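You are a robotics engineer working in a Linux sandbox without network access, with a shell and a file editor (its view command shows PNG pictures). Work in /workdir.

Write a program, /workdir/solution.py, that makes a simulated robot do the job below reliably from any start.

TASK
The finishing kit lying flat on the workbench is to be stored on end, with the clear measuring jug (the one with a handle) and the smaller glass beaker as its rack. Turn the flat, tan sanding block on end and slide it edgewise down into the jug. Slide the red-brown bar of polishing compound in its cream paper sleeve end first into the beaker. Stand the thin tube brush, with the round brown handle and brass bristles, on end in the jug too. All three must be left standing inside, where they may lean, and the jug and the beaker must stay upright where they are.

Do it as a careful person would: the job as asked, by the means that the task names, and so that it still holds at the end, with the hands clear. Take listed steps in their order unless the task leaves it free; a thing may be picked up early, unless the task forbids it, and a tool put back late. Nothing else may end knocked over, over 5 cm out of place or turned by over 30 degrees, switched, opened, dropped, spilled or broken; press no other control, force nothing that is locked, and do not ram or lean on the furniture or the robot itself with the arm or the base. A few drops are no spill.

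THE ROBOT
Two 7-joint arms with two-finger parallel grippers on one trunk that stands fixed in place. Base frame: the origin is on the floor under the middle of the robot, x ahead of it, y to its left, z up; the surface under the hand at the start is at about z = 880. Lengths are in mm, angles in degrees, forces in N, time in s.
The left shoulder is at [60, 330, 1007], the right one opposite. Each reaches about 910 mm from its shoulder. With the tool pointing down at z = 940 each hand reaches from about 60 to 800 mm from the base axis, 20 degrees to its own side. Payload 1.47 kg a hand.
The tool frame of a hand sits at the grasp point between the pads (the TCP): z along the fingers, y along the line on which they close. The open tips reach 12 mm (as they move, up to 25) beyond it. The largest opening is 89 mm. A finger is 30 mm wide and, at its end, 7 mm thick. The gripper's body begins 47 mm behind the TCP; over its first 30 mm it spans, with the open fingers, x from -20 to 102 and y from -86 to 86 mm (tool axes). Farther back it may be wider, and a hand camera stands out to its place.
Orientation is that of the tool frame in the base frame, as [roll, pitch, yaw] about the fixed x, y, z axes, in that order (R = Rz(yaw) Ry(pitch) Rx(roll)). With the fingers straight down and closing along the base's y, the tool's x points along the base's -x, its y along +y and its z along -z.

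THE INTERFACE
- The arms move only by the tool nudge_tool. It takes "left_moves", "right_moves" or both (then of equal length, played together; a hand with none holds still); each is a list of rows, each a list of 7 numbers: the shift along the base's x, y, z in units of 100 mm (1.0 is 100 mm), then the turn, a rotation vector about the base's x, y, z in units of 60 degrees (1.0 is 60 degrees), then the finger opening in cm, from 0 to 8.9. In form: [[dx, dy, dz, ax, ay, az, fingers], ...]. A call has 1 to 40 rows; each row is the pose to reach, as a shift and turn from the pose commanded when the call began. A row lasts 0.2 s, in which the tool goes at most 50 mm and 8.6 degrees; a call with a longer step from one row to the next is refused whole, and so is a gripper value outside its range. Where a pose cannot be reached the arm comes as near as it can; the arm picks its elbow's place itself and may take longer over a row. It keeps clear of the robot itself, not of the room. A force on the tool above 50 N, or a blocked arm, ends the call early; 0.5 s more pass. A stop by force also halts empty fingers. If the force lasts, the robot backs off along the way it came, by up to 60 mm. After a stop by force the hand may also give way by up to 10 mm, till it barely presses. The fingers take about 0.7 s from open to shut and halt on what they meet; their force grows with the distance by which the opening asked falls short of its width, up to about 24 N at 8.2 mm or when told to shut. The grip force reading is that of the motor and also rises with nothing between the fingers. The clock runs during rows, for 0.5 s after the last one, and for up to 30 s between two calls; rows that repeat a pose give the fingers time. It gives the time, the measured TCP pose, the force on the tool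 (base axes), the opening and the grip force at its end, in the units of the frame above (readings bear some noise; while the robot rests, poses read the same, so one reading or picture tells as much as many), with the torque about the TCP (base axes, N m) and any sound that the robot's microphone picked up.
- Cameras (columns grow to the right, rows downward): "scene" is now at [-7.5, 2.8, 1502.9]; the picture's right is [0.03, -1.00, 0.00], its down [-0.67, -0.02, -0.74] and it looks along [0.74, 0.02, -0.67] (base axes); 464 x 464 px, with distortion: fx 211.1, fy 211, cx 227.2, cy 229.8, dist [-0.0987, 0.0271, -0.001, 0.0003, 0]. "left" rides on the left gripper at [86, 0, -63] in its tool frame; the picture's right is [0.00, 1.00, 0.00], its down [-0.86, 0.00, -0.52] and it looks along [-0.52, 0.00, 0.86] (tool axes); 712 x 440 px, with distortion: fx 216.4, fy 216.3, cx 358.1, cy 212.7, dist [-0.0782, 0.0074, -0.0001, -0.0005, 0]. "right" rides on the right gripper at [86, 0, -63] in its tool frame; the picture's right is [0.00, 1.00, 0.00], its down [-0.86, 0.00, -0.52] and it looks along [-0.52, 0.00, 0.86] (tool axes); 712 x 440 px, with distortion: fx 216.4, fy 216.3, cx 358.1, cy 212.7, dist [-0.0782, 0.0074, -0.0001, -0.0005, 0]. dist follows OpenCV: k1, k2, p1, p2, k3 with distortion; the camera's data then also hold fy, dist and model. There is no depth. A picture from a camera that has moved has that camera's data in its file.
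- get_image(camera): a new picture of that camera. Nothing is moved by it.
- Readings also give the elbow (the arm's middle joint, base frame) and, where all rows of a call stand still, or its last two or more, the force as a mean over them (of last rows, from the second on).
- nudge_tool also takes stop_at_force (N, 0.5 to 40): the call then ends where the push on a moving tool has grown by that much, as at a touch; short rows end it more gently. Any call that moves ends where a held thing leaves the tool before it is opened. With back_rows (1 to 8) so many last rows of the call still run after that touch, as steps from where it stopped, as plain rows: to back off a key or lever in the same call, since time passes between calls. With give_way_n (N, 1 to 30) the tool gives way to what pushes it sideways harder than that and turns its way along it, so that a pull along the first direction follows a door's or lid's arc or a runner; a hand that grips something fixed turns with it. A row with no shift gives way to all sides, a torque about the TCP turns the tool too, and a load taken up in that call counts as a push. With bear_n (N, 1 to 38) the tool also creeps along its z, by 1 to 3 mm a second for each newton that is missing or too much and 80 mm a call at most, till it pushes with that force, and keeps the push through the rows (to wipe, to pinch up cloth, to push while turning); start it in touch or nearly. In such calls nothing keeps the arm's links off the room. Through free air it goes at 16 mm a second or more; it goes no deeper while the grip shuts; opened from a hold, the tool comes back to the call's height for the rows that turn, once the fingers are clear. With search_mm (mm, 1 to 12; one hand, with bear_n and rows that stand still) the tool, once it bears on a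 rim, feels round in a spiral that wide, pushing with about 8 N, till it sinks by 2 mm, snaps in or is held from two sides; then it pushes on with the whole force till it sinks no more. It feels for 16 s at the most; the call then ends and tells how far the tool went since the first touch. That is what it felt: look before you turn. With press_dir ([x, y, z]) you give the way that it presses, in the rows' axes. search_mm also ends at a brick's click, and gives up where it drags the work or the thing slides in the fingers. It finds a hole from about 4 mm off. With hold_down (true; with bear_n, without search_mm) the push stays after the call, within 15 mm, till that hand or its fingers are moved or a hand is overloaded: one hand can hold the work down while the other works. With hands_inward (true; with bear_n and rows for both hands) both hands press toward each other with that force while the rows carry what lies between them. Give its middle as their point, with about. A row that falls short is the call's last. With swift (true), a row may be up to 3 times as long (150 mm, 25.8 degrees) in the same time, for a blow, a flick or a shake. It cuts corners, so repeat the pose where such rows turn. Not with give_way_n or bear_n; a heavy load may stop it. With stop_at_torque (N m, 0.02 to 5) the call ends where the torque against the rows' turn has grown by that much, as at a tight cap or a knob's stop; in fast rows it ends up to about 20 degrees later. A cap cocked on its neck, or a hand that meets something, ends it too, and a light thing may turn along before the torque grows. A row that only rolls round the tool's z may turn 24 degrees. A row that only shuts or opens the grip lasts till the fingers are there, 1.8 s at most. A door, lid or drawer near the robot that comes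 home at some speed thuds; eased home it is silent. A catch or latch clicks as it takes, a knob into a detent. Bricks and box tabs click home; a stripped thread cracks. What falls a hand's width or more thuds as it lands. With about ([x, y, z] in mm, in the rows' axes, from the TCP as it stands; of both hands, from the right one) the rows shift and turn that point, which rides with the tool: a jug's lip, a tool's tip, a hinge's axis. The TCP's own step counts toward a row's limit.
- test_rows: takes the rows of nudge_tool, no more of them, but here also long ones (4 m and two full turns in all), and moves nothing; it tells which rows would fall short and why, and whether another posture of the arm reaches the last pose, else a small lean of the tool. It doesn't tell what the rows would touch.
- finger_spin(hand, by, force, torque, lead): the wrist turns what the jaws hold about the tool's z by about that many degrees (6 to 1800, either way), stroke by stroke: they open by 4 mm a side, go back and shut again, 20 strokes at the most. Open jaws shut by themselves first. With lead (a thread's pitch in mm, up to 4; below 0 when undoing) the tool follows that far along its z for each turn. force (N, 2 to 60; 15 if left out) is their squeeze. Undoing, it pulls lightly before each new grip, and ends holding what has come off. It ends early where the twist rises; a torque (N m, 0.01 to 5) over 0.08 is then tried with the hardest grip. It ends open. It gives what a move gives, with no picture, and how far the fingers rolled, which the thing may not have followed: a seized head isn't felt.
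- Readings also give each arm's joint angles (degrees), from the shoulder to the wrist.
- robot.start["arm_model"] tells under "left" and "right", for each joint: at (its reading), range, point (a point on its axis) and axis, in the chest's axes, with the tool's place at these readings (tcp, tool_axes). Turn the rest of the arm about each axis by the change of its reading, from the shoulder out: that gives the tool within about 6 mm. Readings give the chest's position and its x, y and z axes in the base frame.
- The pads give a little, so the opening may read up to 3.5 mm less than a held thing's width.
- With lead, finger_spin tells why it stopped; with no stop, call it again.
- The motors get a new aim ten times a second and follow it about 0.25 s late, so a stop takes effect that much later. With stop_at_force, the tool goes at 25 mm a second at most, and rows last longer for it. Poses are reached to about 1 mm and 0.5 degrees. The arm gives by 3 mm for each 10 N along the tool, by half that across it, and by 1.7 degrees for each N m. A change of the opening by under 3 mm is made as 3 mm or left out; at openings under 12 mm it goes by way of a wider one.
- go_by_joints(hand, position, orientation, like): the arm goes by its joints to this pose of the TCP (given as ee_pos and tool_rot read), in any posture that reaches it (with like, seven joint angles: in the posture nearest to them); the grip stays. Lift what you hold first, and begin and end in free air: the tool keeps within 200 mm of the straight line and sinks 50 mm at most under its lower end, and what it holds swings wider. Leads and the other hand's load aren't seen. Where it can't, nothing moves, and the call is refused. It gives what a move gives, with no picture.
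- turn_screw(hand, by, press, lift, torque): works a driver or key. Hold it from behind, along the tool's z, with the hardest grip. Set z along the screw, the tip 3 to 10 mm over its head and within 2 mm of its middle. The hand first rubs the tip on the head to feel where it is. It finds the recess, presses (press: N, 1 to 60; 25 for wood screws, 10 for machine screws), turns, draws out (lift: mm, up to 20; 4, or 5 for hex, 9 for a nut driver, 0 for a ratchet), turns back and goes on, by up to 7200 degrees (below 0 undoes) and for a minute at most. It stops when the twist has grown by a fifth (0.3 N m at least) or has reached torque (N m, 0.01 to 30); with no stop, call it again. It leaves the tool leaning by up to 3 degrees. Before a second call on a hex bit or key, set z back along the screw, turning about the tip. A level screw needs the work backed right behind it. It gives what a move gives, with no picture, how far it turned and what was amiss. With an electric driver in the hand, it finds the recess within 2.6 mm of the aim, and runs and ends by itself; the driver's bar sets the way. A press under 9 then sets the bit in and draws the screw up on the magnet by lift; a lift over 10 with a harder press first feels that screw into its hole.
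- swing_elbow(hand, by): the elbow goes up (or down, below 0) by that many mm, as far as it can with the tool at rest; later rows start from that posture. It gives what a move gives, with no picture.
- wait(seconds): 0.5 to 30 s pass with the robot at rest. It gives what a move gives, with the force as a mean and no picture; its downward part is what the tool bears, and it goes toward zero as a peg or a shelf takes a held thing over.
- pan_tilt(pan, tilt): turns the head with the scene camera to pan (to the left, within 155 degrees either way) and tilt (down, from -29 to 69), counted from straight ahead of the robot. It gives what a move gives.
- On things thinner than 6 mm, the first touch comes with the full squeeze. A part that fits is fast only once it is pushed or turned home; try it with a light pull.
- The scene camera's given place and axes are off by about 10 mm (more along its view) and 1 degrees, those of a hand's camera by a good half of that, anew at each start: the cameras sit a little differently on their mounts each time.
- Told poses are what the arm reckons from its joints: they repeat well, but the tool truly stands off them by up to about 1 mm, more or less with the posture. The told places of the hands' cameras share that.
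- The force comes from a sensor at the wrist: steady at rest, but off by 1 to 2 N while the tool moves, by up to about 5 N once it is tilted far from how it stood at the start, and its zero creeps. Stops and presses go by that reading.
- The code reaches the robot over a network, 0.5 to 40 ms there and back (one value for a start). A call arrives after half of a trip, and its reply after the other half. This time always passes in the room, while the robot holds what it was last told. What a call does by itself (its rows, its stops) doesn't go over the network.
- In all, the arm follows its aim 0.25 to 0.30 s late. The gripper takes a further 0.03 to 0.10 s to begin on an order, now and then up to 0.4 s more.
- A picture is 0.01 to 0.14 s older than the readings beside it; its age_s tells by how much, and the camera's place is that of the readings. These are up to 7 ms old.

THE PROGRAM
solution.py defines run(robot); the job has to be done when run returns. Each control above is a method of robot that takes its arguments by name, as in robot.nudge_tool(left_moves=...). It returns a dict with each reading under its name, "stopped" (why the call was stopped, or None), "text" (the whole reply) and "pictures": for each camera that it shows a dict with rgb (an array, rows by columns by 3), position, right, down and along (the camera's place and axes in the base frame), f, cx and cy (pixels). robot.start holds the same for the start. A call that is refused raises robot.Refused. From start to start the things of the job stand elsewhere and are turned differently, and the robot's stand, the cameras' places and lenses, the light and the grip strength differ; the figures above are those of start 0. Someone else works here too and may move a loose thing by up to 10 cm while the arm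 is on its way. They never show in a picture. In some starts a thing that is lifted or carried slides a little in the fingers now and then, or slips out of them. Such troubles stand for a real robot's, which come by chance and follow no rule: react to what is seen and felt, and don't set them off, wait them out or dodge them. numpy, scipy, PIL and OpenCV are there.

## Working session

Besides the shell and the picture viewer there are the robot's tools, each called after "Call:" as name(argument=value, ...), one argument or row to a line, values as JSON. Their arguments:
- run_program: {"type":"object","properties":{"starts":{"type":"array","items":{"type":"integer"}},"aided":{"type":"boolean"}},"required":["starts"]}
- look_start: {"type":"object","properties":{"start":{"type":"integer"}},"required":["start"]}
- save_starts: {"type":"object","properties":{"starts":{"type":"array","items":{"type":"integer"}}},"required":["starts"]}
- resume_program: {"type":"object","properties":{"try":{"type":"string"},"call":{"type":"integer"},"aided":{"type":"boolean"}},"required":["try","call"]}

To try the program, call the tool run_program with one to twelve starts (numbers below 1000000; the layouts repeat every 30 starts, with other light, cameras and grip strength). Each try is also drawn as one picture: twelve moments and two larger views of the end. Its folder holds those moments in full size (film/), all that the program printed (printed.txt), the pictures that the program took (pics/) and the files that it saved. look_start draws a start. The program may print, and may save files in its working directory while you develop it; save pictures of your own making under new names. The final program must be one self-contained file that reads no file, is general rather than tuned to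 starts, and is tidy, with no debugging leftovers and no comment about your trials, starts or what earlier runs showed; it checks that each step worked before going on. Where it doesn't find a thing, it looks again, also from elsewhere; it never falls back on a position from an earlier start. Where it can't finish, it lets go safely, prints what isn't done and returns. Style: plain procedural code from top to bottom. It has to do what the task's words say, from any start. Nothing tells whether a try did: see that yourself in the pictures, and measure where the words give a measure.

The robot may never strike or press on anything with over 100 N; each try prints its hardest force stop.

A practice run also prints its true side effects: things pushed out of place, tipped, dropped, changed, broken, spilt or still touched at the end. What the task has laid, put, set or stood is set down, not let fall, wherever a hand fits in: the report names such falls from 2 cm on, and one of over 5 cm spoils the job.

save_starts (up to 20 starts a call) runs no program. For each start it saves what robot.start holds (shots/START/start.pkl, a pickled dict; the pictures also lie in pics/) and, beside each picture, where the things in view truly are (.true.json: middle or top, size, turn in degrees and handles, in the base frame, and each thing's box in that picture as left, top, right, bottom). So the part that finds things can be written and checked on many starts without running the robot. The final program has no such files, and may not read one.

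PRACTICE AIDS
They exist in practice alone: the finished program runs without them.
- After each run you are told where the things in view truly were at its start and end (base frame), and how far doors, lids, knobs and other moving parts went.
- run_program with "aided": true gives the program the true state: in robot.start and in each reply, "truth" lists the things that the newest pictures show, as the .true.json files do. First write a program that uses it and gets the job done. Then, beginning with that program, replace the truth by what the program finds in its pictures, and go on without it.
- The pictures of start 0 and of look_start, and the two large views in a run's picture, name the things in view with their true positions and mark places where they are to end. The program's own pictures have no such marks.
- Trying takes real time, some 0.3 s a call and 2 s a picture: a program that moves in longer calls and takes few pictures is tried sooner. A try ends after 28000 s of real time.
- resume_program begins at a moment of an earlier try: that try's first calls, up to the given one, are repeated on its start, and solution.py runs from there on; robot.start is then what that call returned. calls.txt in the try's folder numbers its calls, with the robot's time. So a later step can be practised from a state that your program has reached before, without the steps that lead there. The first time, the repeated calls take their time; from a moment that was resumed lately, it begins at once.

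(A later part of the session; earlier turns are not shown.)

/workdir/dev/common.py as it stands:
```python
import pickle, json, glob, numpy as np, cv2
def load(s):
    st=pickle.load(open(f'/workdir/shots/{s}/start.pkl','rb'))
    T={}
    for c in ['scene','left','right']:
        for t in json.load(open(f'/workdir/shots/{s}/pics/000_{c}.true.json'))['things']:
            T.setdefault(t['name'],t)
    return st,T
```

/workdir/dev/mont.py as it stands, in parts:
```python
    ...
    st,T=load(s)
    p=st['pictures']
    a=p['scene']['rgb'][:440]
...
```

View /workdir/dev/v/m0.png

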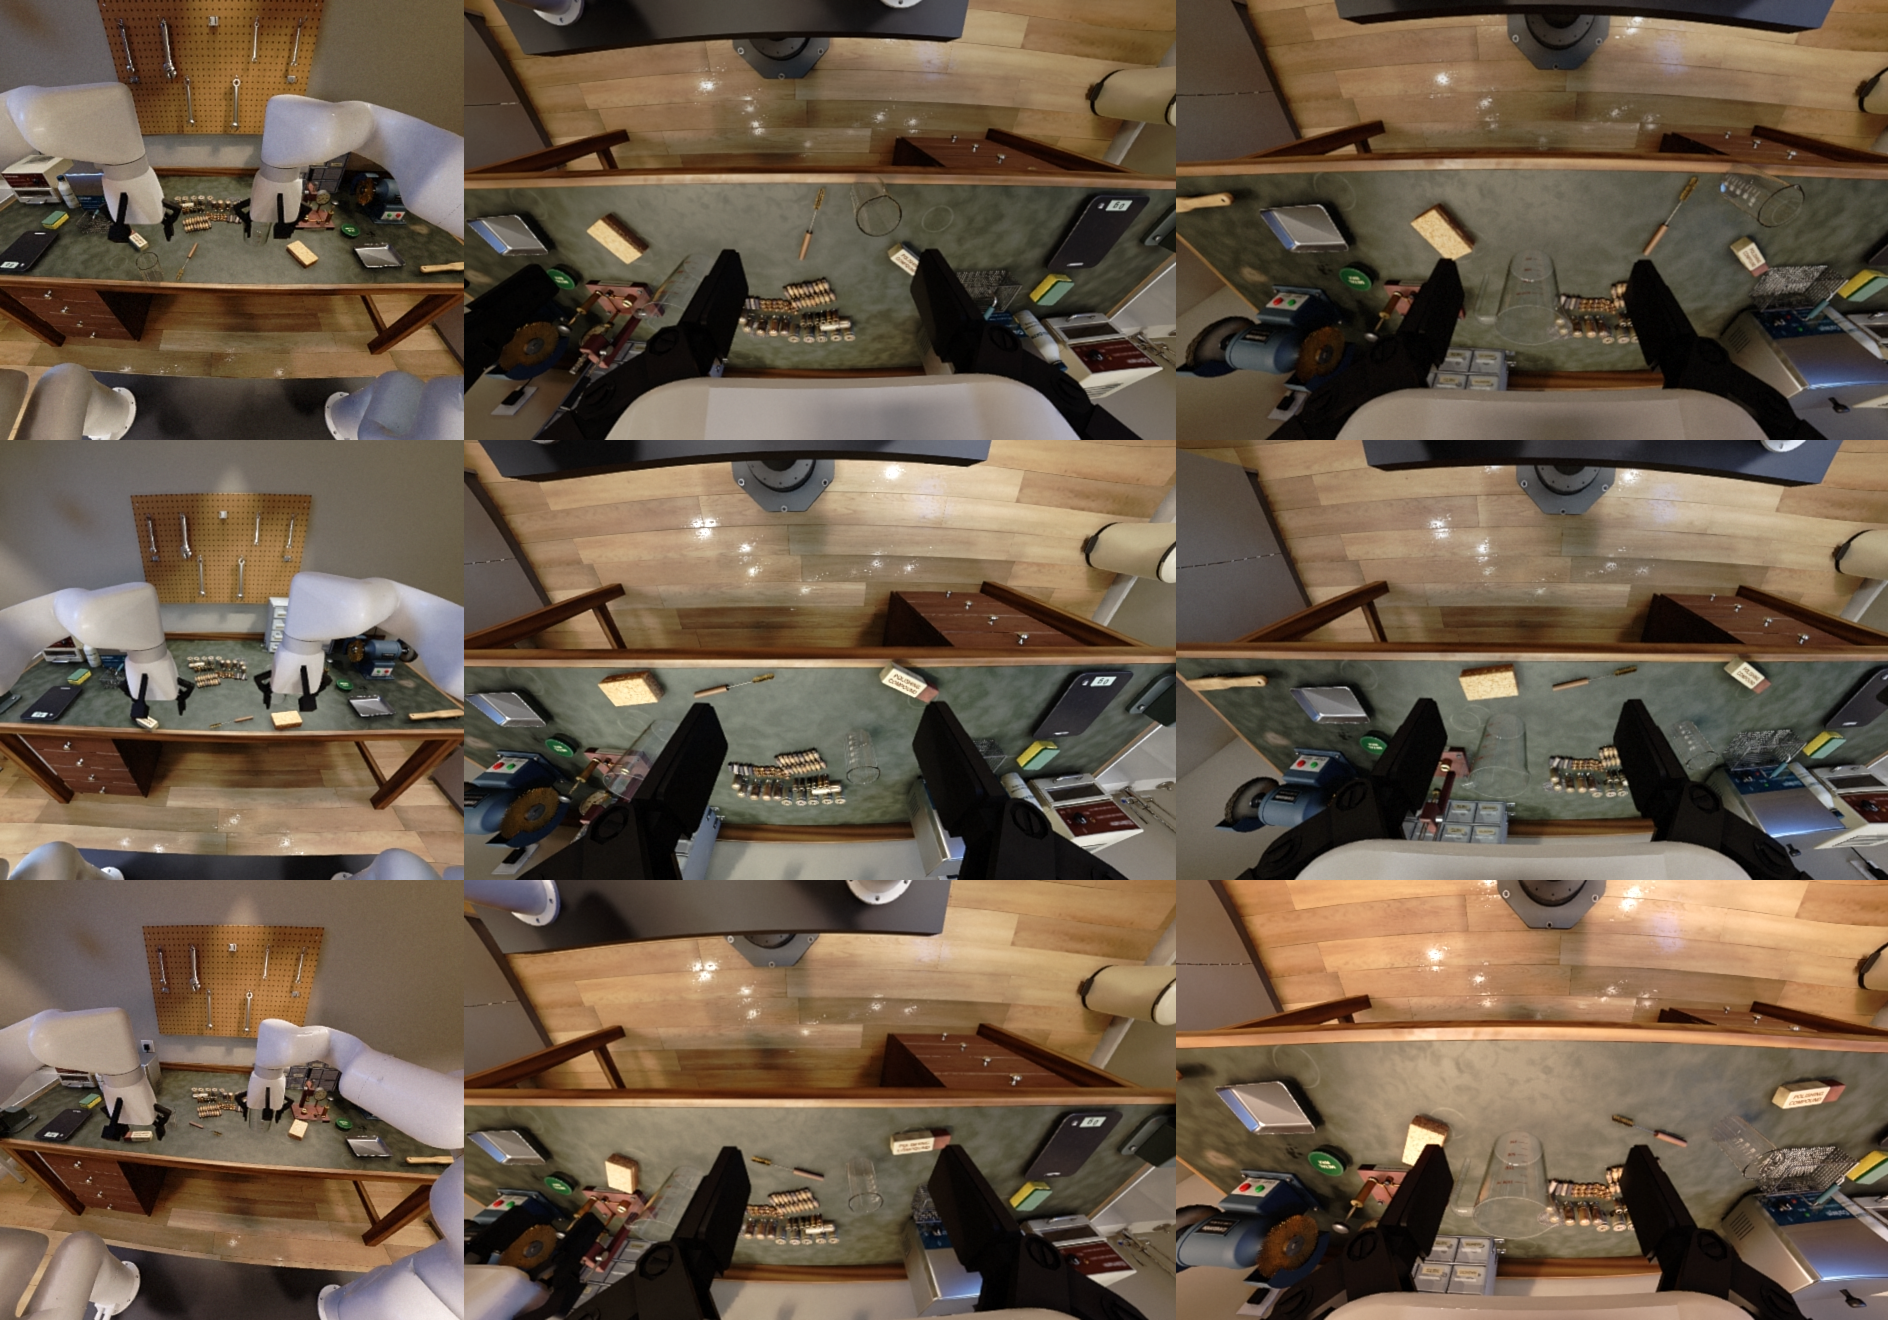

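View /workdir/dev/v/m1.png

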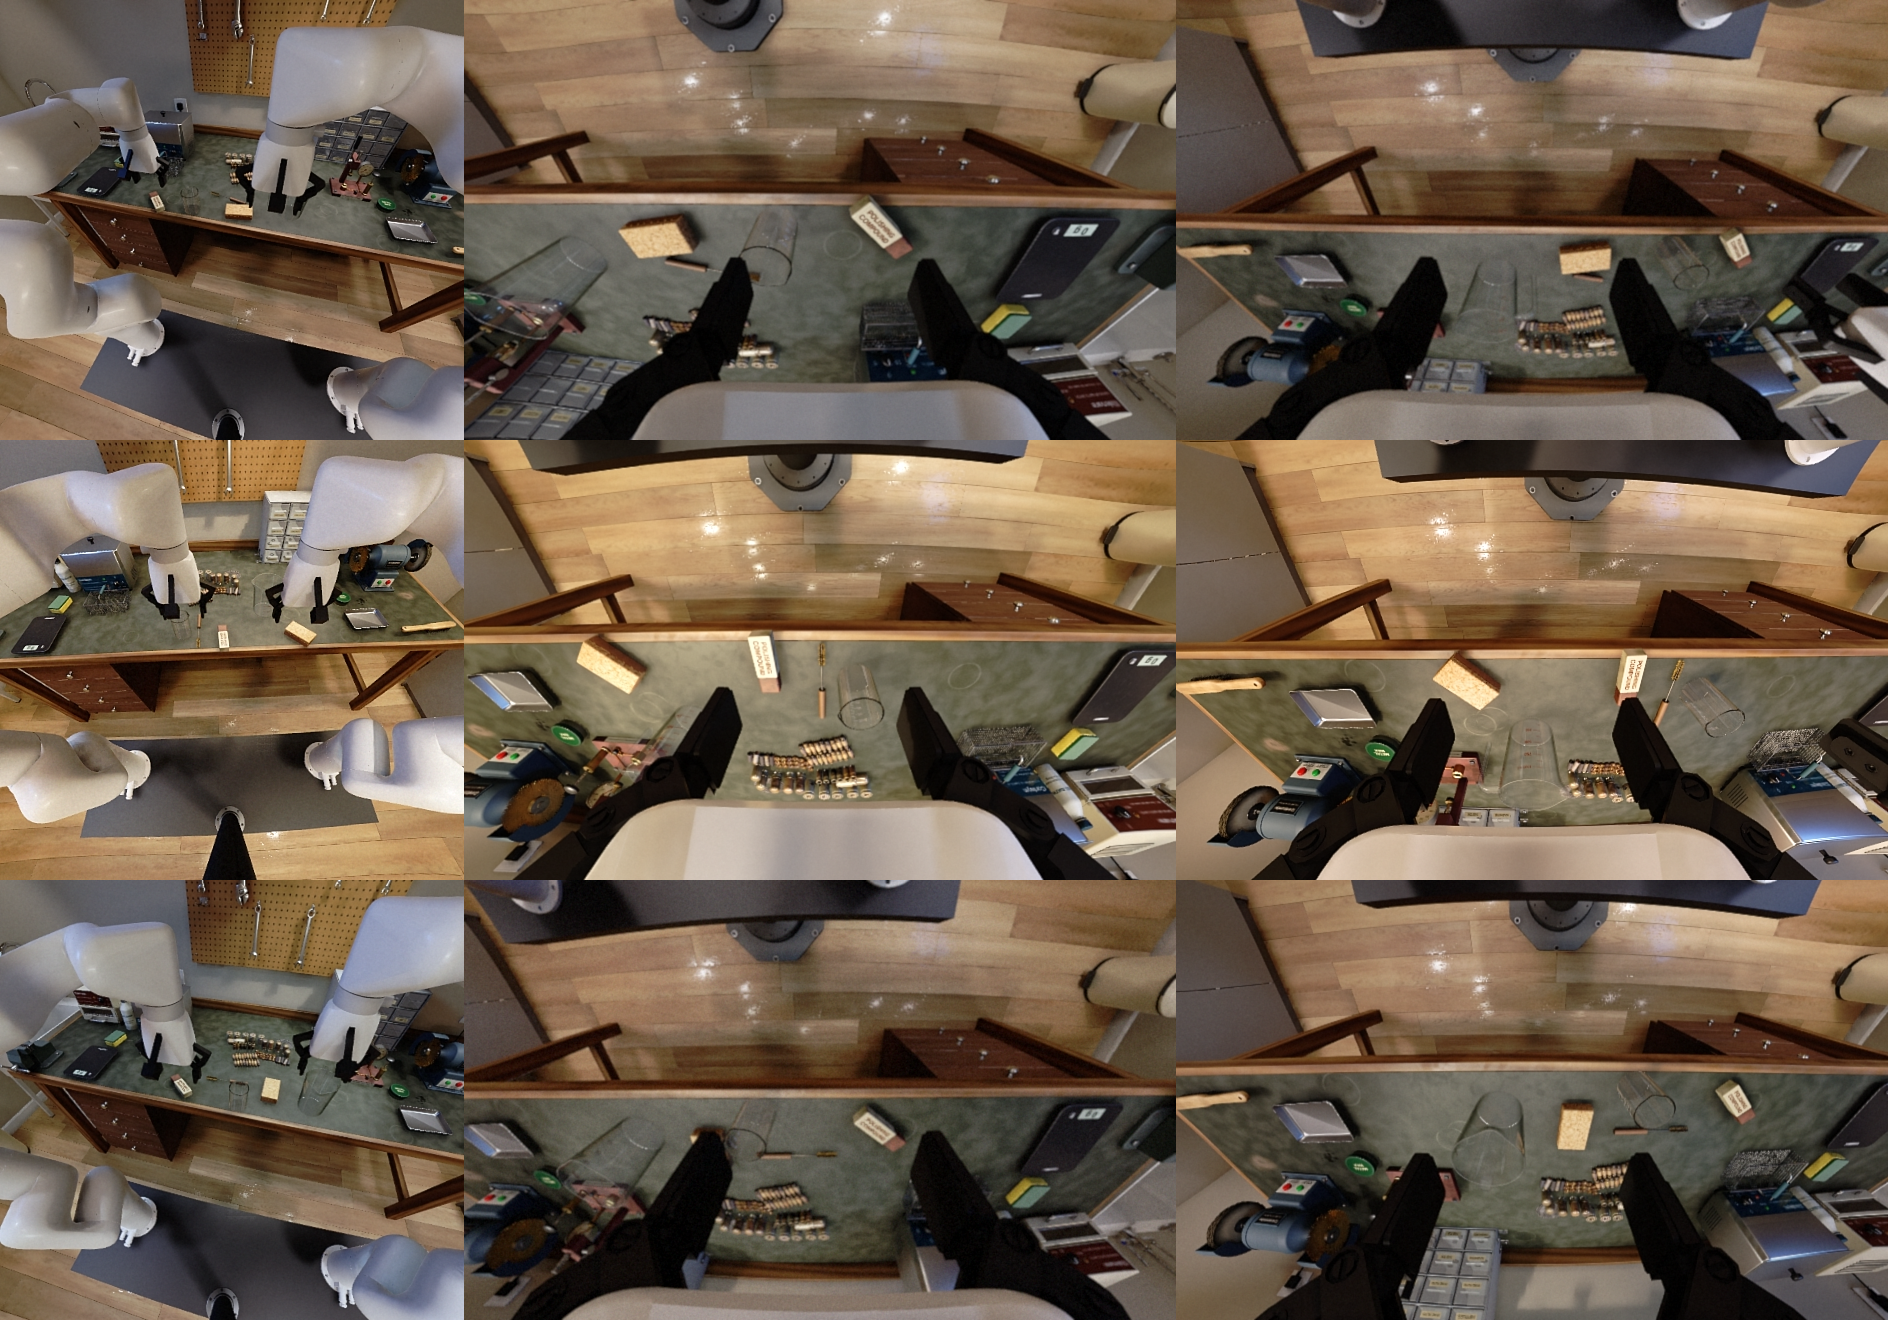

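```bash
cd /workdir/dev; python3 -c "
from common import *
from scipy.spatial.transform import Rotation as Ro
np.set_printoptions(precision=2,suppress=True,linewidth=200)
for s in range(0,40,2):
    st,T=load(s)
    out=[]
    for h in ['left','right']:
        p=st['pictures'][h]
        R=Ro.from_euler('xyz',st[h+'_tool_rot'],degrees=True).as_matrix()
        out+=[R.T@(p['position']-st[h+'_ee_pos']),R.T@p['along'],p['f'],p['rgb'].shape[:2]]
    print(s,*out,st['pictures']['scene']['position'],st['pictures']['scene']['f'], st['left_joint angles'][6],st['right_joint angles'][6])
"
python3 - <<'E'
import sys; sys.path.insert(0,'/workdir/dev')
from common import *
# bench-plane view
def proj(p,X):
    d=X-p['position']; x=d@p['right']; y=d@p['down']; z=d@p['along']
    z=np.maximum(z,1e-3); x=x/z;y=y/z; k1,k2,p1,p2,k3=p['dist']; r2=x*x+y*y
    g=1+k1*r2+k2*r2**2+k3*r2**3
    return np.stack([p['f']*(x*g+2*p1*x*y+p2*(r2+2*x*x))+p['cx'],p['fy']*(y*g+p1*(r2+2*y*y)+2*p2*x*y)+p['cy']],-1)
st,T=load(24)
xs=np.arange(1150,330,-1.);ys=np.arange(800,-800,-1.)
X=np.stack(list(np.meshgrid(xs,ys,indexing='ij'))+[np.full((len(xs),len(ys)),880.)],-1)
o=[]
for c in ['scene','right']:
    uv=proj(st['pictures'][c],X).astype(np.float32)
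    im=cv2.remap(st['pictures'][c]['rgb'],uv[...,0],uv[...,1],cv2.INTER_CUBIC)
    for x in range(400,1150,100):
        cv2.line(im,(0,1150-x),(20,1150-x),(255,255,0)); cv2.putText(im,str(x),(22,1154-x),0,.45,(255,255,0))
    for y in range(-700,800,100):
        cv2.line(im,(800-y,0),(800-y,20),(255,255,0)); cv2.putText(im,str(y),(790-y,35),0,.45,(255,255,0))
    o.append(im)
cv2.imwrite('/workdir/dev/v/top.png',np.vstack(o)[:,:,::-1])
E
```

```text
0 [ 87.   -0.8 -63.7] [-0.52 -0.    0.86] 216.4 (440, 712) [ 87.19  -0.   -62.45] [-0.52  0.    0.86] 216.4 (440, 712) [  -7.5    2.8 1502.9] 211.1 -135.3 -141.8
2 [ 86.9  -0.7 -63.6] [-0.52  0.    0.86] 216.4 (440, 712) [ 87.1  -0.3 -62.7] [-0.52 -0.    0.86] 216.4 (440, 712) [  -3.5    7.9 1511.3] 195.8 -130.2 -146.6
4 [ 86.69  -0.55 -63.75] [-0.52 -0.    0.86] 216.4 (440, 712) [ 87.2  -0.2 -62.4] [-0.52  0.    0.86] 216.4 (440, 712) [ -10.4  -14.3 1499.5] 233.5 -143.1 -138.5
6 [ 86.61  -0.94 -63.74] [-0.52  0.    0.86] 216.4 (440, 712) [ 87.3  -0.4 -62.7] [-0.52 -0.    0.86] 216.4 (440, 712) [  -3.3   22.1 1517.2] 253.9 -135.1 -142.4
8 [ 87.2   -0.85 -64.  ] [-0.52 -0.    0.86] 216.4 (440, 712) [ 87.5  -0.4 -62.6] [-0.52  0.    0.86] 216.4 (440, 712) [  -8.5   -3.3 1500.9] 254.1 -141.4 139.0
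10 [ 86.9   -0.69 -63.6 ] [-0.52 -0.    0.86] 216.4 (440, 712) [ 87.1   -0.25 -62.7 ] [-0.52  0.    0.86] 216.4 (440, 712) [ -16.6   19.6 1491.8] 264.4 -135.9 -142.3
12 [ 87.09  -0.59 -63.45] [-0.52  0.    0.85] 216.4 (440, 712) [ 87.19  -0.2  -62.55] [-0.52  0.    0.86] 216.4 (440, 712) [ -24.5   -4.  1479.9] 200.8 -142.3 -136.0
14 [ 87.1   -0.95 -63.7 ] [-0.52  0.    0.86] 216.4 (440, 712) [ 87.3   -0.45 -62.6 ] [-0.52  0.    0.86] 216.4 (440, 712) [ -15.1   -6.7 1491.1] 241.9 -140.8 139.1
16 [ 87.1  -0.8 -63.6] [-0.52  0.    0.86] 216.4 (440, 712) [ 86.9   -0.26 -62.5 ] [-0.52  0.    0.86] 216.4 (440, 712) [  -2.7   13.4 1514.7] 245.2 -140.2 -139.9
18 [ 86.79  -1.25 -63.85] [-0.52  0.    0.86] 216.4 (440, 712) [ 87.09  -0.18 -62.55] [-0.52  0.    0.86] 216.4 (440, 712) [ -20.    -2.8 1484.8] 220.8 -142.6 -138.7
20 [ 87.29  -0.65 -63.65] [-0.52  0.    0.86] 216.4 (440, 712) [ 86.81  -0.3  -62.55] [-0.52  0.    0.86] 216.4 (440, 712) [ -25.9   15.8 1480. ] 199.6 -134.4 -140.3
22 [ 86.9   -0.94 -63.4 ] [-0.52 -0.    0.86] 216.4 (440, 712) [ 87.3   -0.36 -62.5 ] [-0.52  0.    0.86] 216.4 (440, 712) [ -18.8   -0.9 1486.1] 225.0 -133.5 -138.9
24 [ 87.01  -0.8  -63.75] [-0.52 -0.    0.86] 216.4 (440, 712) [ 87.     0.05 -62.8 ] [-0.52  0.    0.86] 216.4 (440, 712) [ -14.7    7.4 1491.8] 258.8 -143.0 -142.0
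26 [ 87.3  -0.7 -63.6] [-0.52 -0.    0.86] 216.4 (440, 712) [ 87.5   -0.55 -62.6 ] [-0.52  0.    0.86] 216.4 (440, 712) [  -8.1   -2.  1501.6] 233.3 -142.2 -137.3
28 [ 87.1  -0.8 -63.6] [-0.52 -0.    0.86] 216.4 (440, 712) [ 87.41  -0.2  -62.75] [-0.52  0.    0.86] 216.4 (440, 712) [  -6.5   -7.5 1505.2] 206.2 -142.2 -142.6
30 [ 87.   -0.5 -63.6] [-0.52  0.    0.86] 216.4 (440, 712) [ 87.   -0.6 -62.5] [-0.52  0.    0.86] 216.4 (440, 712) [  -6.2   11.5 1506.3] 226.1 -136.1 -143.6
32 [ 86.91  -1.16 -63.65] [-0.52  0.    0.86] 216.4 (440, 712) [ 87.1  -0.  -62.4] [-0.52 -0.    0.86] 216.4 (440, 712) [ -12.4    6.8 1495.1] 233.4 -138.1 -142.9
34 [ 86.99  -0.89 -63.65] [-0.52 -0.    0.86] 216.4 (440, 712) [ 87.01  -0.15 -62.45] [-0.52  0.    0.86] 216.4 (440, 712) [ -25.9  -17.  1480.2] 223.9 -141.0 -138.3
36 [ 86.72  -0.89 -63.75] [-0.52 -0.    0.86] 216.4 (440, 712) [ 87.31  -0.34 -62.75] [-0.52 -0.    0.86] 216.4 (440, 712) [ -17.3   16.3 1490.1] 255.0 -158.4 -142.0
38 [ 87.   -1.  -63.5] [-0.52  0.    0.86] 216.4 (440, 712) [ 87.1  -0.3 -62.5] [-0.52  0.    0.86] 216.4 (440, 712) [ -11.1   -3.9 1496.9] 272.0 -141.0 -141.7
```

View /workdir/dev/v/top.png

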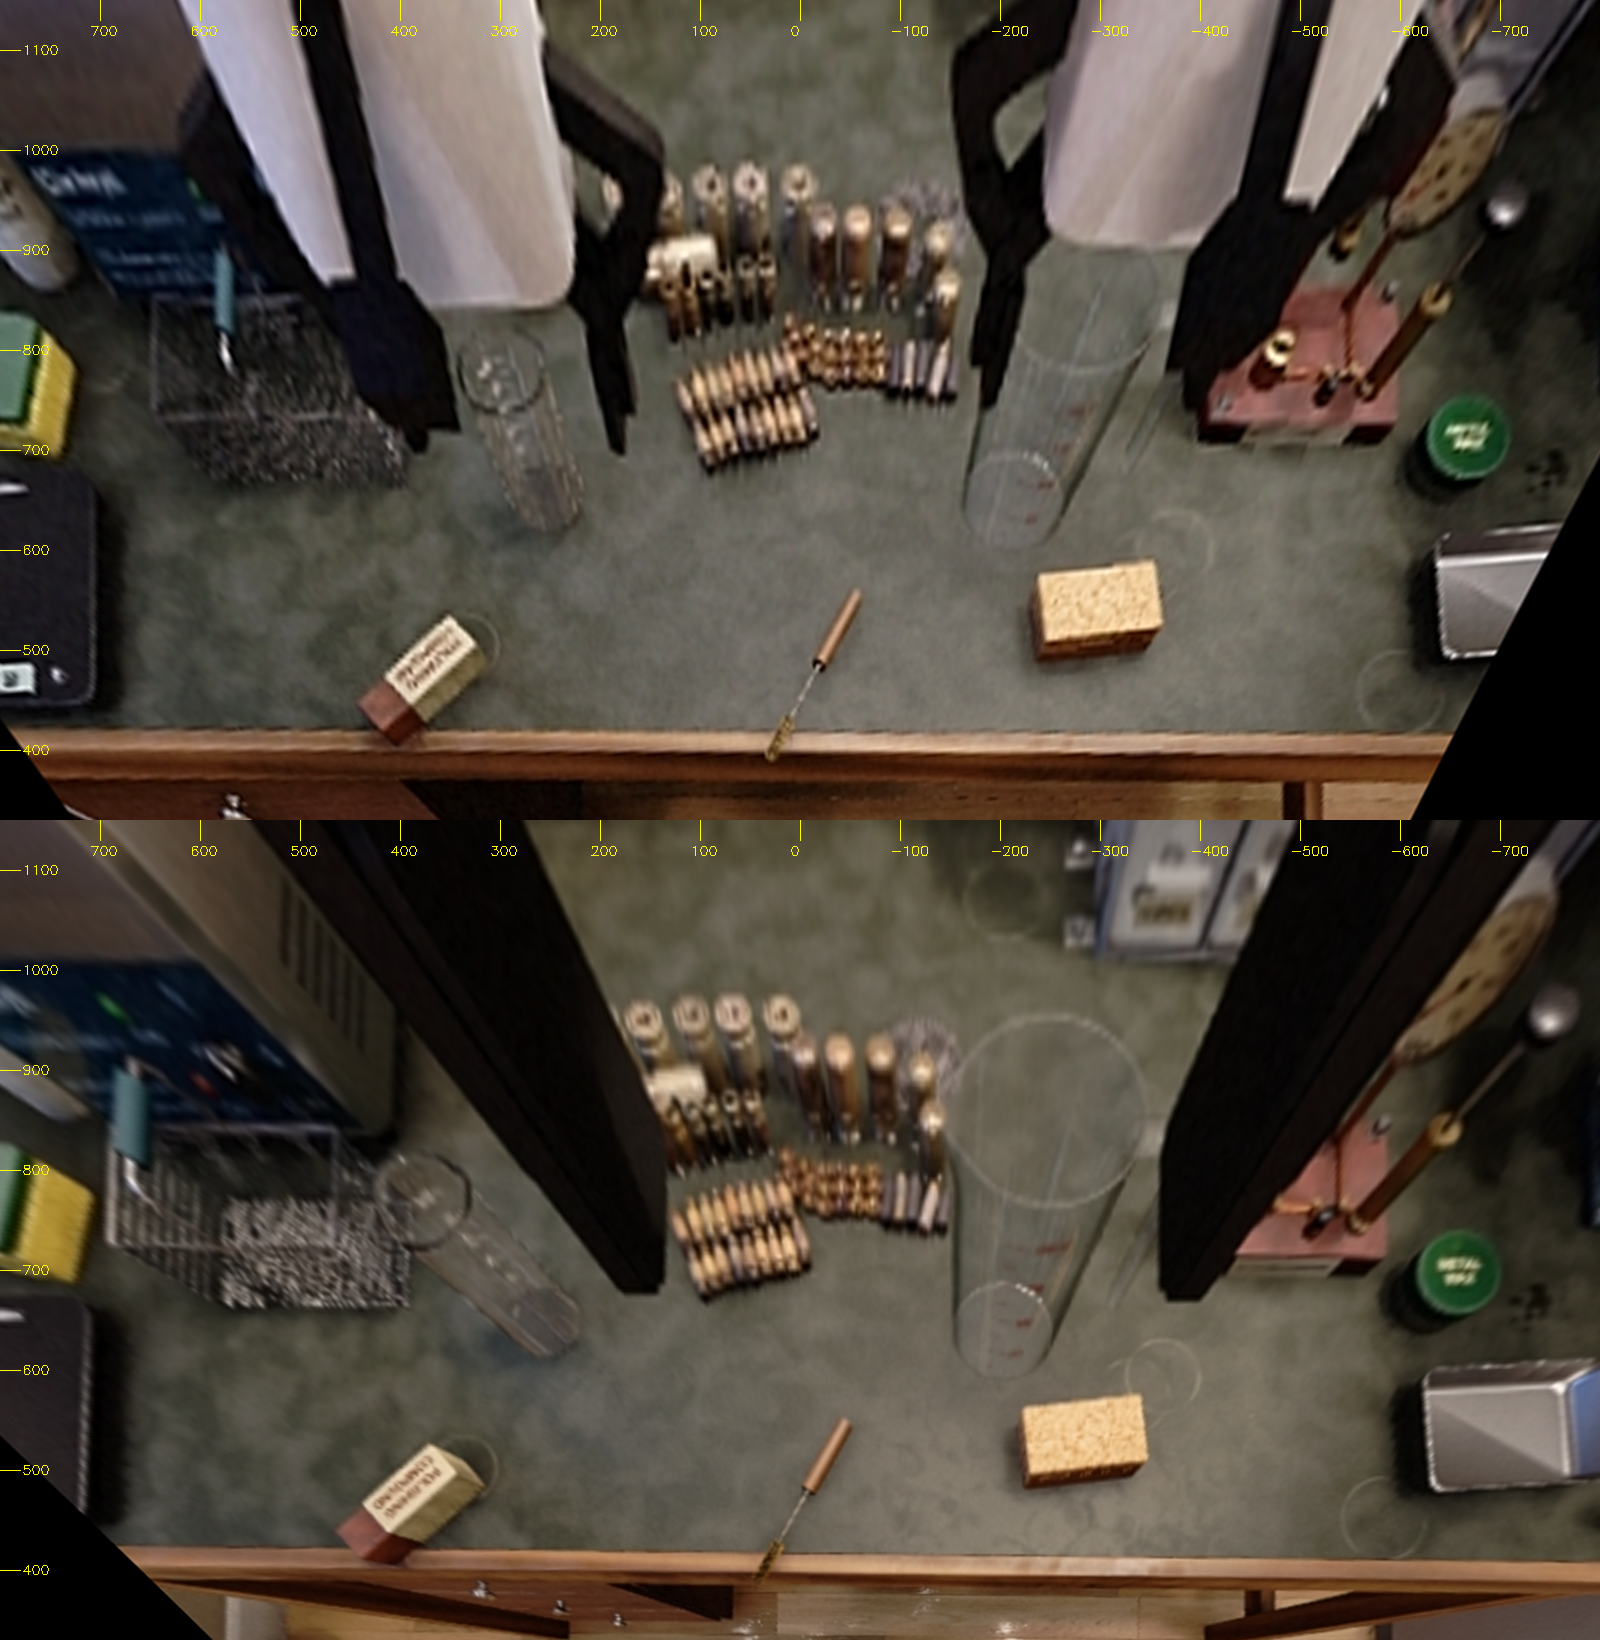

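```bash
cd /workdir; cat > solution.py <<'E'
import numpy as np, pickle, time, os, sys
from scipy.spatial.transform import Rotation as Ro
def pose(r,h):
    return np.array(r[h+'_ee_pos'],float), Ro.from_euler('xyz',r[h+'_tool_rot'],degrees=True).as_matrix()
def frame(yaw,tilt):
    return (Ro.from_euler('z',yaw,degrees=True)*Ro.from_euler('y',-tilt,degrees=True)*Ro.from_euler('x',180,degrees=True)).as_matrix()
def rows(r,h,p,R,op,n):
    p0,R0=pose(r,h); w=Ro.from_matrix(R@R0.T).as_rotvec(degrees=True)
    return [list((p-p0)/100*k/n)+list(w/60*k/n)+[op/10] for k in range(1,n+1)]
def need(r,h,p,R):
    p0,R0=pose(r,h); w=Ro.from_matrix(R@R0.T).as_rotvec(degrees=True)
    return int(max(np.linalg.norm(p-p0)/45,np.linalg.norm(w)/8))+1
def run(robot):
    print(os.getcwd(), os.listdir('.'), os.path.exists('/workdir/dev'))
    r=robot.start; log=[]
    def go(**k):
        nonlocal r
        n=max(need(r,h,np.array(v[0],float),v[1]) for h,v in k.items())
        t=time.time()
        r=robot.nudge_tool(**{h+'_moves':rows(r,h,np.array(v[0],float),v[1],v[2],n) for h,v in k.items()})
        print('t',r['time_s'],'real',round(time.time()-t,2),'n',n,r['stopped'],list(r['pictures']))
        for h,v in k.items(): print('  ',h,v[0],r[h+'_ee_pos'],r[h+'_tool_rot'],r[h+'_joint angles'],r[h+'_contact_force'])
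    def pic(c):
        t=time.time(); x=robot.get_image(camera=c); log.append((c,x)); print('pic',round(time.time()-t,2),list(x))
    go(left=([400,250,1180],frame(-100,0),89),right=([400,-250,1180],frame(100,0),89))
    print(r['text'])
    pic('left');pic('right')
    go(left=([400,250,1160],frame(-20,31),89),right=([400,-250,1160],frame(20,31),89))
    pic('left');pic('right')
    go(left=([580,250,1160],frame(0,31),89),right=([580,-200,1160],frame(0,31),89))
    pic('left');pic('right')
    # look at each other's gripper
    go(left=([450,130,1200],frame(-90,90),89),right=([450,-130,1250],frame(0,0),89))
    pic('left');pic('scene')
    go(right=([450,-130,1250],frame(0,0),30))
    go(right=([450,-130,1250],frame(0,0),30))
    pic('left')
    go(right=([450,-130,1250],frame(90,0),30))
    pic('left')
    go(right=([450,-130,1250],frame(-90,0),30))
    pic('left')
    pickle.dump(log,open('log.pkl','wb'))
E
```

```text
(no output)
```

Call:
run_program(
  starts=[24],
  aided=true,
)

```text
start 24: the program ran to its end; ended at 23 s after 19 calls; force stops 0; side effects: none; picture: runs/003_start24/film.png
truly, at the start (base frame, mm): sanding block middle [522.0, -272.0, 895.0], turned -83.0 degrees; jug top [640.0, -200.0, 884.0], turned -90.0 degrees; bar of polishing compound middle [454.0, 362.0, 893.0], turned 133.0 degrees; beaker top [645.0, 250.0, 884.0], turned 121.0 degrees; brass tube brush middle [466.0, -6.0, 887.0], turned 152.0 degrees; bristles of the tube brush middle [409.0, 27.0, 889.0], slid to -0.0 (shut 0.0, open 3.0); bristles of the tube brush middle [407.0, 24.0, 889.0], slid to -0.0 (shut 0.0, open 3.0); bristles of the tube brush middle [407.0, 24.0, 885.0], slid to -0.0 (shut 0.0, open 3.0); measuring jug middle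 [640.0, -215.0, 952.0], turned -90.0 degrees; lab beaker middle [646.0, 248.0, 927.0], turned 121.0 degrees; threaded pipe nipple middle [688.0, 97.0, 886.0], turned -77.0 degrees; threaded pipe nipple middle [693.0, 85.0, 886.0], turned -77.0 degrees
truly, at the end (base frame, mm): sanding block middle [522.0, -272.0, 895.0], turned -83.0 degrees; jug top [640.0, -200.0, 884.0], turned -90.0 degrees; bar of polishing compound middle [454.0, 362.0, 893.0], turned 133.0 degrees; beaker top [645.0, 250.0, 884.0], turned 121.0 degrees; brass tube brush middle [466.0, -6.0, 887.0], turned 152.0 degrees; bristles of the tube brush middle [409.0, 27.0, 889.0], slid to -0.0 (shut 0.0, open 3.0); bristles of the tube brush middle [407.0, 24.0, 889.0], slid to -0.0 (shut 0.0, open 3.0); lab beaker middle [646.0, 248.0, 927.0], turned 121.0 degrees; measuring jug middle [640.0, -215.0, 952.0], turned -90.0 degrees; threaded pipe nipple middle [688.0, 97.0, 886.0], turned -77.0 degrees; threaded pipe nipple middle [693.0, 85.0, 886.0], turned -77.0 degrees; threaded pipe nipple middle [699.0, 74.0, 886.0], turned -77.0 degrees; threaded pipe nipple middle [702.0, 60.0, 886.0], turned -81.0 degrees; threaded pipe nipple middle [703.0, 47.0, 886.0], turned -81.0 degrees; threaded pipe nipple middle [709.0, 35.0, 886.0], turned -79.0 degrees; threaded pipe nipple middle [729.0, 114.0, 886.0], turned -73.0 degrees
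truly, parts that move: bristles of the tube brush slides from 0 (shut) to 3 (open) mm: -0 at the start, -0 to -0 on the way, -0 at the end; clamp lever turns from 0 (shut) to 90 (open) degrees: 0 at the start, 0 to 0 on the way, 0 at the end; clamp ram slides from 0 (shut) to 32 (open) mm: 0 at the start, 0 to 0 on the way, 0 at the end; sealing pad slides from 0 (shut) to 13 (open) mm: -0 at the start, -0 to -0 on the way, -0 at the end
 -15.9, 102.2, -5.7, 98.8, -80.6]
right_elbow: [18.0, -376.9, 1298.0]
left joints allow a turn about the tool's z of: [100.0, -270.0]
right joints allow a turn about the tool's z of: [270.0, -160.0]
chest position: [-0.0, 0.1, 1006.9]
chest axes: [[1.0, 0.0, 0.0], [0.0, 1.0, 0.0], [0.0, 0.0, 1.0]]
head pan, tilt: [4.8, 49.2]
pic 1.02 ['stopped', 'text', 'taken', 'truth', 'pictures']
pic 0.85 ['stopped', 'text', 'taken', 'truth', 'pictures']
t 5.8 real 2.28 n 11 None []
   left [400, 250, 1160] [400.1, 249.6, 1160.1] [179.9, -30.9, -19.8] [12.2, -47.6, -1.1, 135.5, 4.2, 61.5, -9.5] [-0.5, 0.3, 0.7]
   right [400, -250, 1160] [400.0, -249.8, 1160.0] [179.8, -30.8, 20.0] [13.5, -47.6, -1.7, 135.4, 3.0, 61.7, -8.7] [0.2, 0.3, -1.3]
pic 0.94 ['stopped', 'text', 'taken', 'truth', 'pictures']
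pic 0.66 ['stopped', 'text', 'taken', 'truth', 'pictures']
t 8.2 real 2.02 n 5 None []
   left [580, 250, 1160] [579.2, 250.1, 1160.9] [-179.6, -31.0, -0.5] [2.9, -13.3, 6.9, 111.1, -4.8, 51.6, 11.7] [-0.5, -0.1, 0.3]
   right [580, -200, 1160] [580.7, -199.9, 1160.0] [-179.9, -31.2, 0.0] [4.0, -10.9, 11.7, 108.6, -7.6, 52.2, 19.1] [0.3, 0.1, -2.0]
pic 0.77 ['stopped', 'text', 'taken', 'truth', 'pictures']
pic 0.62 ['stopped', 'text', 'taken', 'truth', 'pictures']
t 12.3 real 2.37 n 13 None []
   left [450, 130, 1200] [451.0, 129.1, 1199.2] [105.4, -89.7, -15.5] [69.1, -36.1, -59.6, 129.8, 65.6, 65.9, -108.1] [-0.3, 0.4, 0.6]
   right [450, -130, 1250] [449.4, -129.8, 1250.1] [-179.8, 0.1, 0.0] [10.2, 4.5, 18.6, 63.4, -1.3, 112.3, 28.3] [0.0, 0.0, 0.2]
pic 0.73 ['stopped', 'text', 'taken', 'truth', 'pictures']
pic 0.39 ['stopped', 'text', 'taken', 'truth', 'pictures']
t 13.7 real 0.79 n 1 None []
   right [450, -130, 1250] [450.8, -130.1, 1250.0] [179.7, 0.1, -0.1] [10.5, 5.0, 18.7, 62.7, -2.0, 112.7, 28.4] [-0.1, 0.0, -0.1]
t 14.5 real 0.51 n 1 None []
   right [450, -130, 1250] [449.6, -130.6, 1249.9] [-179.8, 0.1, -0.1] [10.2, 4.5, 18.6, 63.5, -1.2, 112.3, 28.2] [0.1, 0.1, 0.0]
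pic 0.64 ['stopped', 'text', 'taken', 'truth', 'pictures']
t 17.5 real 2.25 n 12 None []
   right [450, -130, 1250] [449.6, -129.4, 1249.8] [180.0, -0.3, 90.2] [7.7, 4.5, 21.4, 63.6, -1.5, 112.1, -61.7] [0.0, 0.0, 0.1]
pic 1.0 ['stopped', 'text', 'taken', 'truth', 'pictures']
t 22.9 real 4.06 n 23 None []
   right [450, -130, 1250] [450.4, -130.4, 1249.2] [179.5, 0.3, -115.9] [-2.4, 61.2, 151.0, 55.8, -93.3, 154.4, -175.3] [-0.1, 0.0, 0.2]
pic 0.89 ['stopped', 'text', 'taken', 'truth', 'pictures']
```

```bash
cd /workdir/runs/003_start24; ls . pics; head -c 1500 printed.txt; cat calls.txt | cut -c1-150 | head -8; python3 - <<'E'
import pickle,numpy as np,cv2
log=pickle.load(open('log.pkl','rb'))
print(log[0][1]['text'][:600], log[0][1]['taken'], list(log[0][1]['pictures']))
ims=[x['pictures'][c]['rgb'] for c,x in log if c!='scene']
ims=ims[2:]
ims+= [ims[0]*0]*(len(ims)%2)
cv2.imwrite('/workdir/dev/v/a.png',np.vstack([np.hstack(ims[i:i+2]) for i in range(0,len(ims),2)])[:,:,::-1])
E
```

```text
.:
calls.txt
film
film.png
log.pkl
pics
printed.txt
solution.py

pics:
000_left.json
000_left.png
000_right.json
000_right.png
000_scene.json
000_scene.png
002_left.json
002_left.png
003_right.json
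003_right.png
006_left.json
006_left.png
007_right.json
007_right.png
009_left.json
009_left.png
010_right.json
010_right.png
013_left.json
013_left.png
014_scene.json
014_scene.png
017_left.json
017_left.png
020_left.json
020_left.png
023_left.json
023_left.png
/workdir/runs/003_start24 ['.link', 'solution.py', 'printed.txt', 'pics'] True
t 2.8 real 2.33 n 11 None []
   left [400, 250, 1180] [399.9, 250.5, 1180.0] [180.0, -0.2, -99.9] [33.6, -21.6, -14.8, 102.1, -5.3, 98.8, -81.0] [0.0, 0.2, -0.1]
   right [400, -250, 1180] [399.7, -250.1, 1179.7] [-179.9, -0.2, 100.1] [35.2, -21.8, -15.9, 102.2, -5.7, 98.8, -80.6] [0.0, 0.1, 0.0]
time_s: 2.8
left_ee_pos: [399.9, 250.5, 1180.0]
left_tool_rot: [180.0, -0.2, -99.9]
left_contact_force: [0.0, 0.2, -0.1]
left_ft_torque: [-0.03, -0.01, 0.0]
left_opening: 88.8
left_grasp_force: 0.1
left_joint angles: [33.6, -21.6, -14.8, 102.1, -5.3, 98.8, -81.0]
left_elbow: [17.0, 375.0, 1297.9]
right_ee_pos: [399.7, -250.1, 1179.7]
right_tool_rot: [-179.9, -0.2, 100.1]
right_contact_force: [0.0, 0.1, 0.0]
right_ft_torque: [-0.04, 0.0, 0.0]
right_opening: 88.8
right_grasp_force: 0.1
right_joint angles: [35.2, -21.8, -15.9, 102.2, -5.7, 98.8, -80.6]
right_elbow: [18.0, -376.9, 1298.0]
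left joints allow a turn about the tool's z of: [100.0, -270.0]
right joints allow a turn about the tool's z of: [270.0, -160.0]
chest position: [-0.0, 0.1, 1006.9]
chest axes: [[1.0, 0.0, 0.0], [0.0, 1.0, 0.0], [0.0, 0.0, 1.0]]
head pan, tilt: [4.8, 49.2]
pic 1.02 ['stopped', 'text', 'taken', 'truth', 'pictures']
pic 0.85 ['stopped', 'text', 'taken', 'truth', 'pictures']
t 5.8 real 2.28 n 11 None []
   left [400, 250, 1160] [400.1, 249.6, 1160.1] [179.9, -30.9, -19.8] [12.2, -47.6, -1.1, 135.5, 4.2, 61.5, -9.5] [-0.5, 0.3, 01 2.8 s nudge_tool
2 2.8 s get_image
3 2.9 s get_image
4 5.8 s nudge_tool
5 5.8 s get_image
6 5.8 s get_image
7 8.2 s nudge_tool
8 8.2 s get_image
taken  ['left']
```

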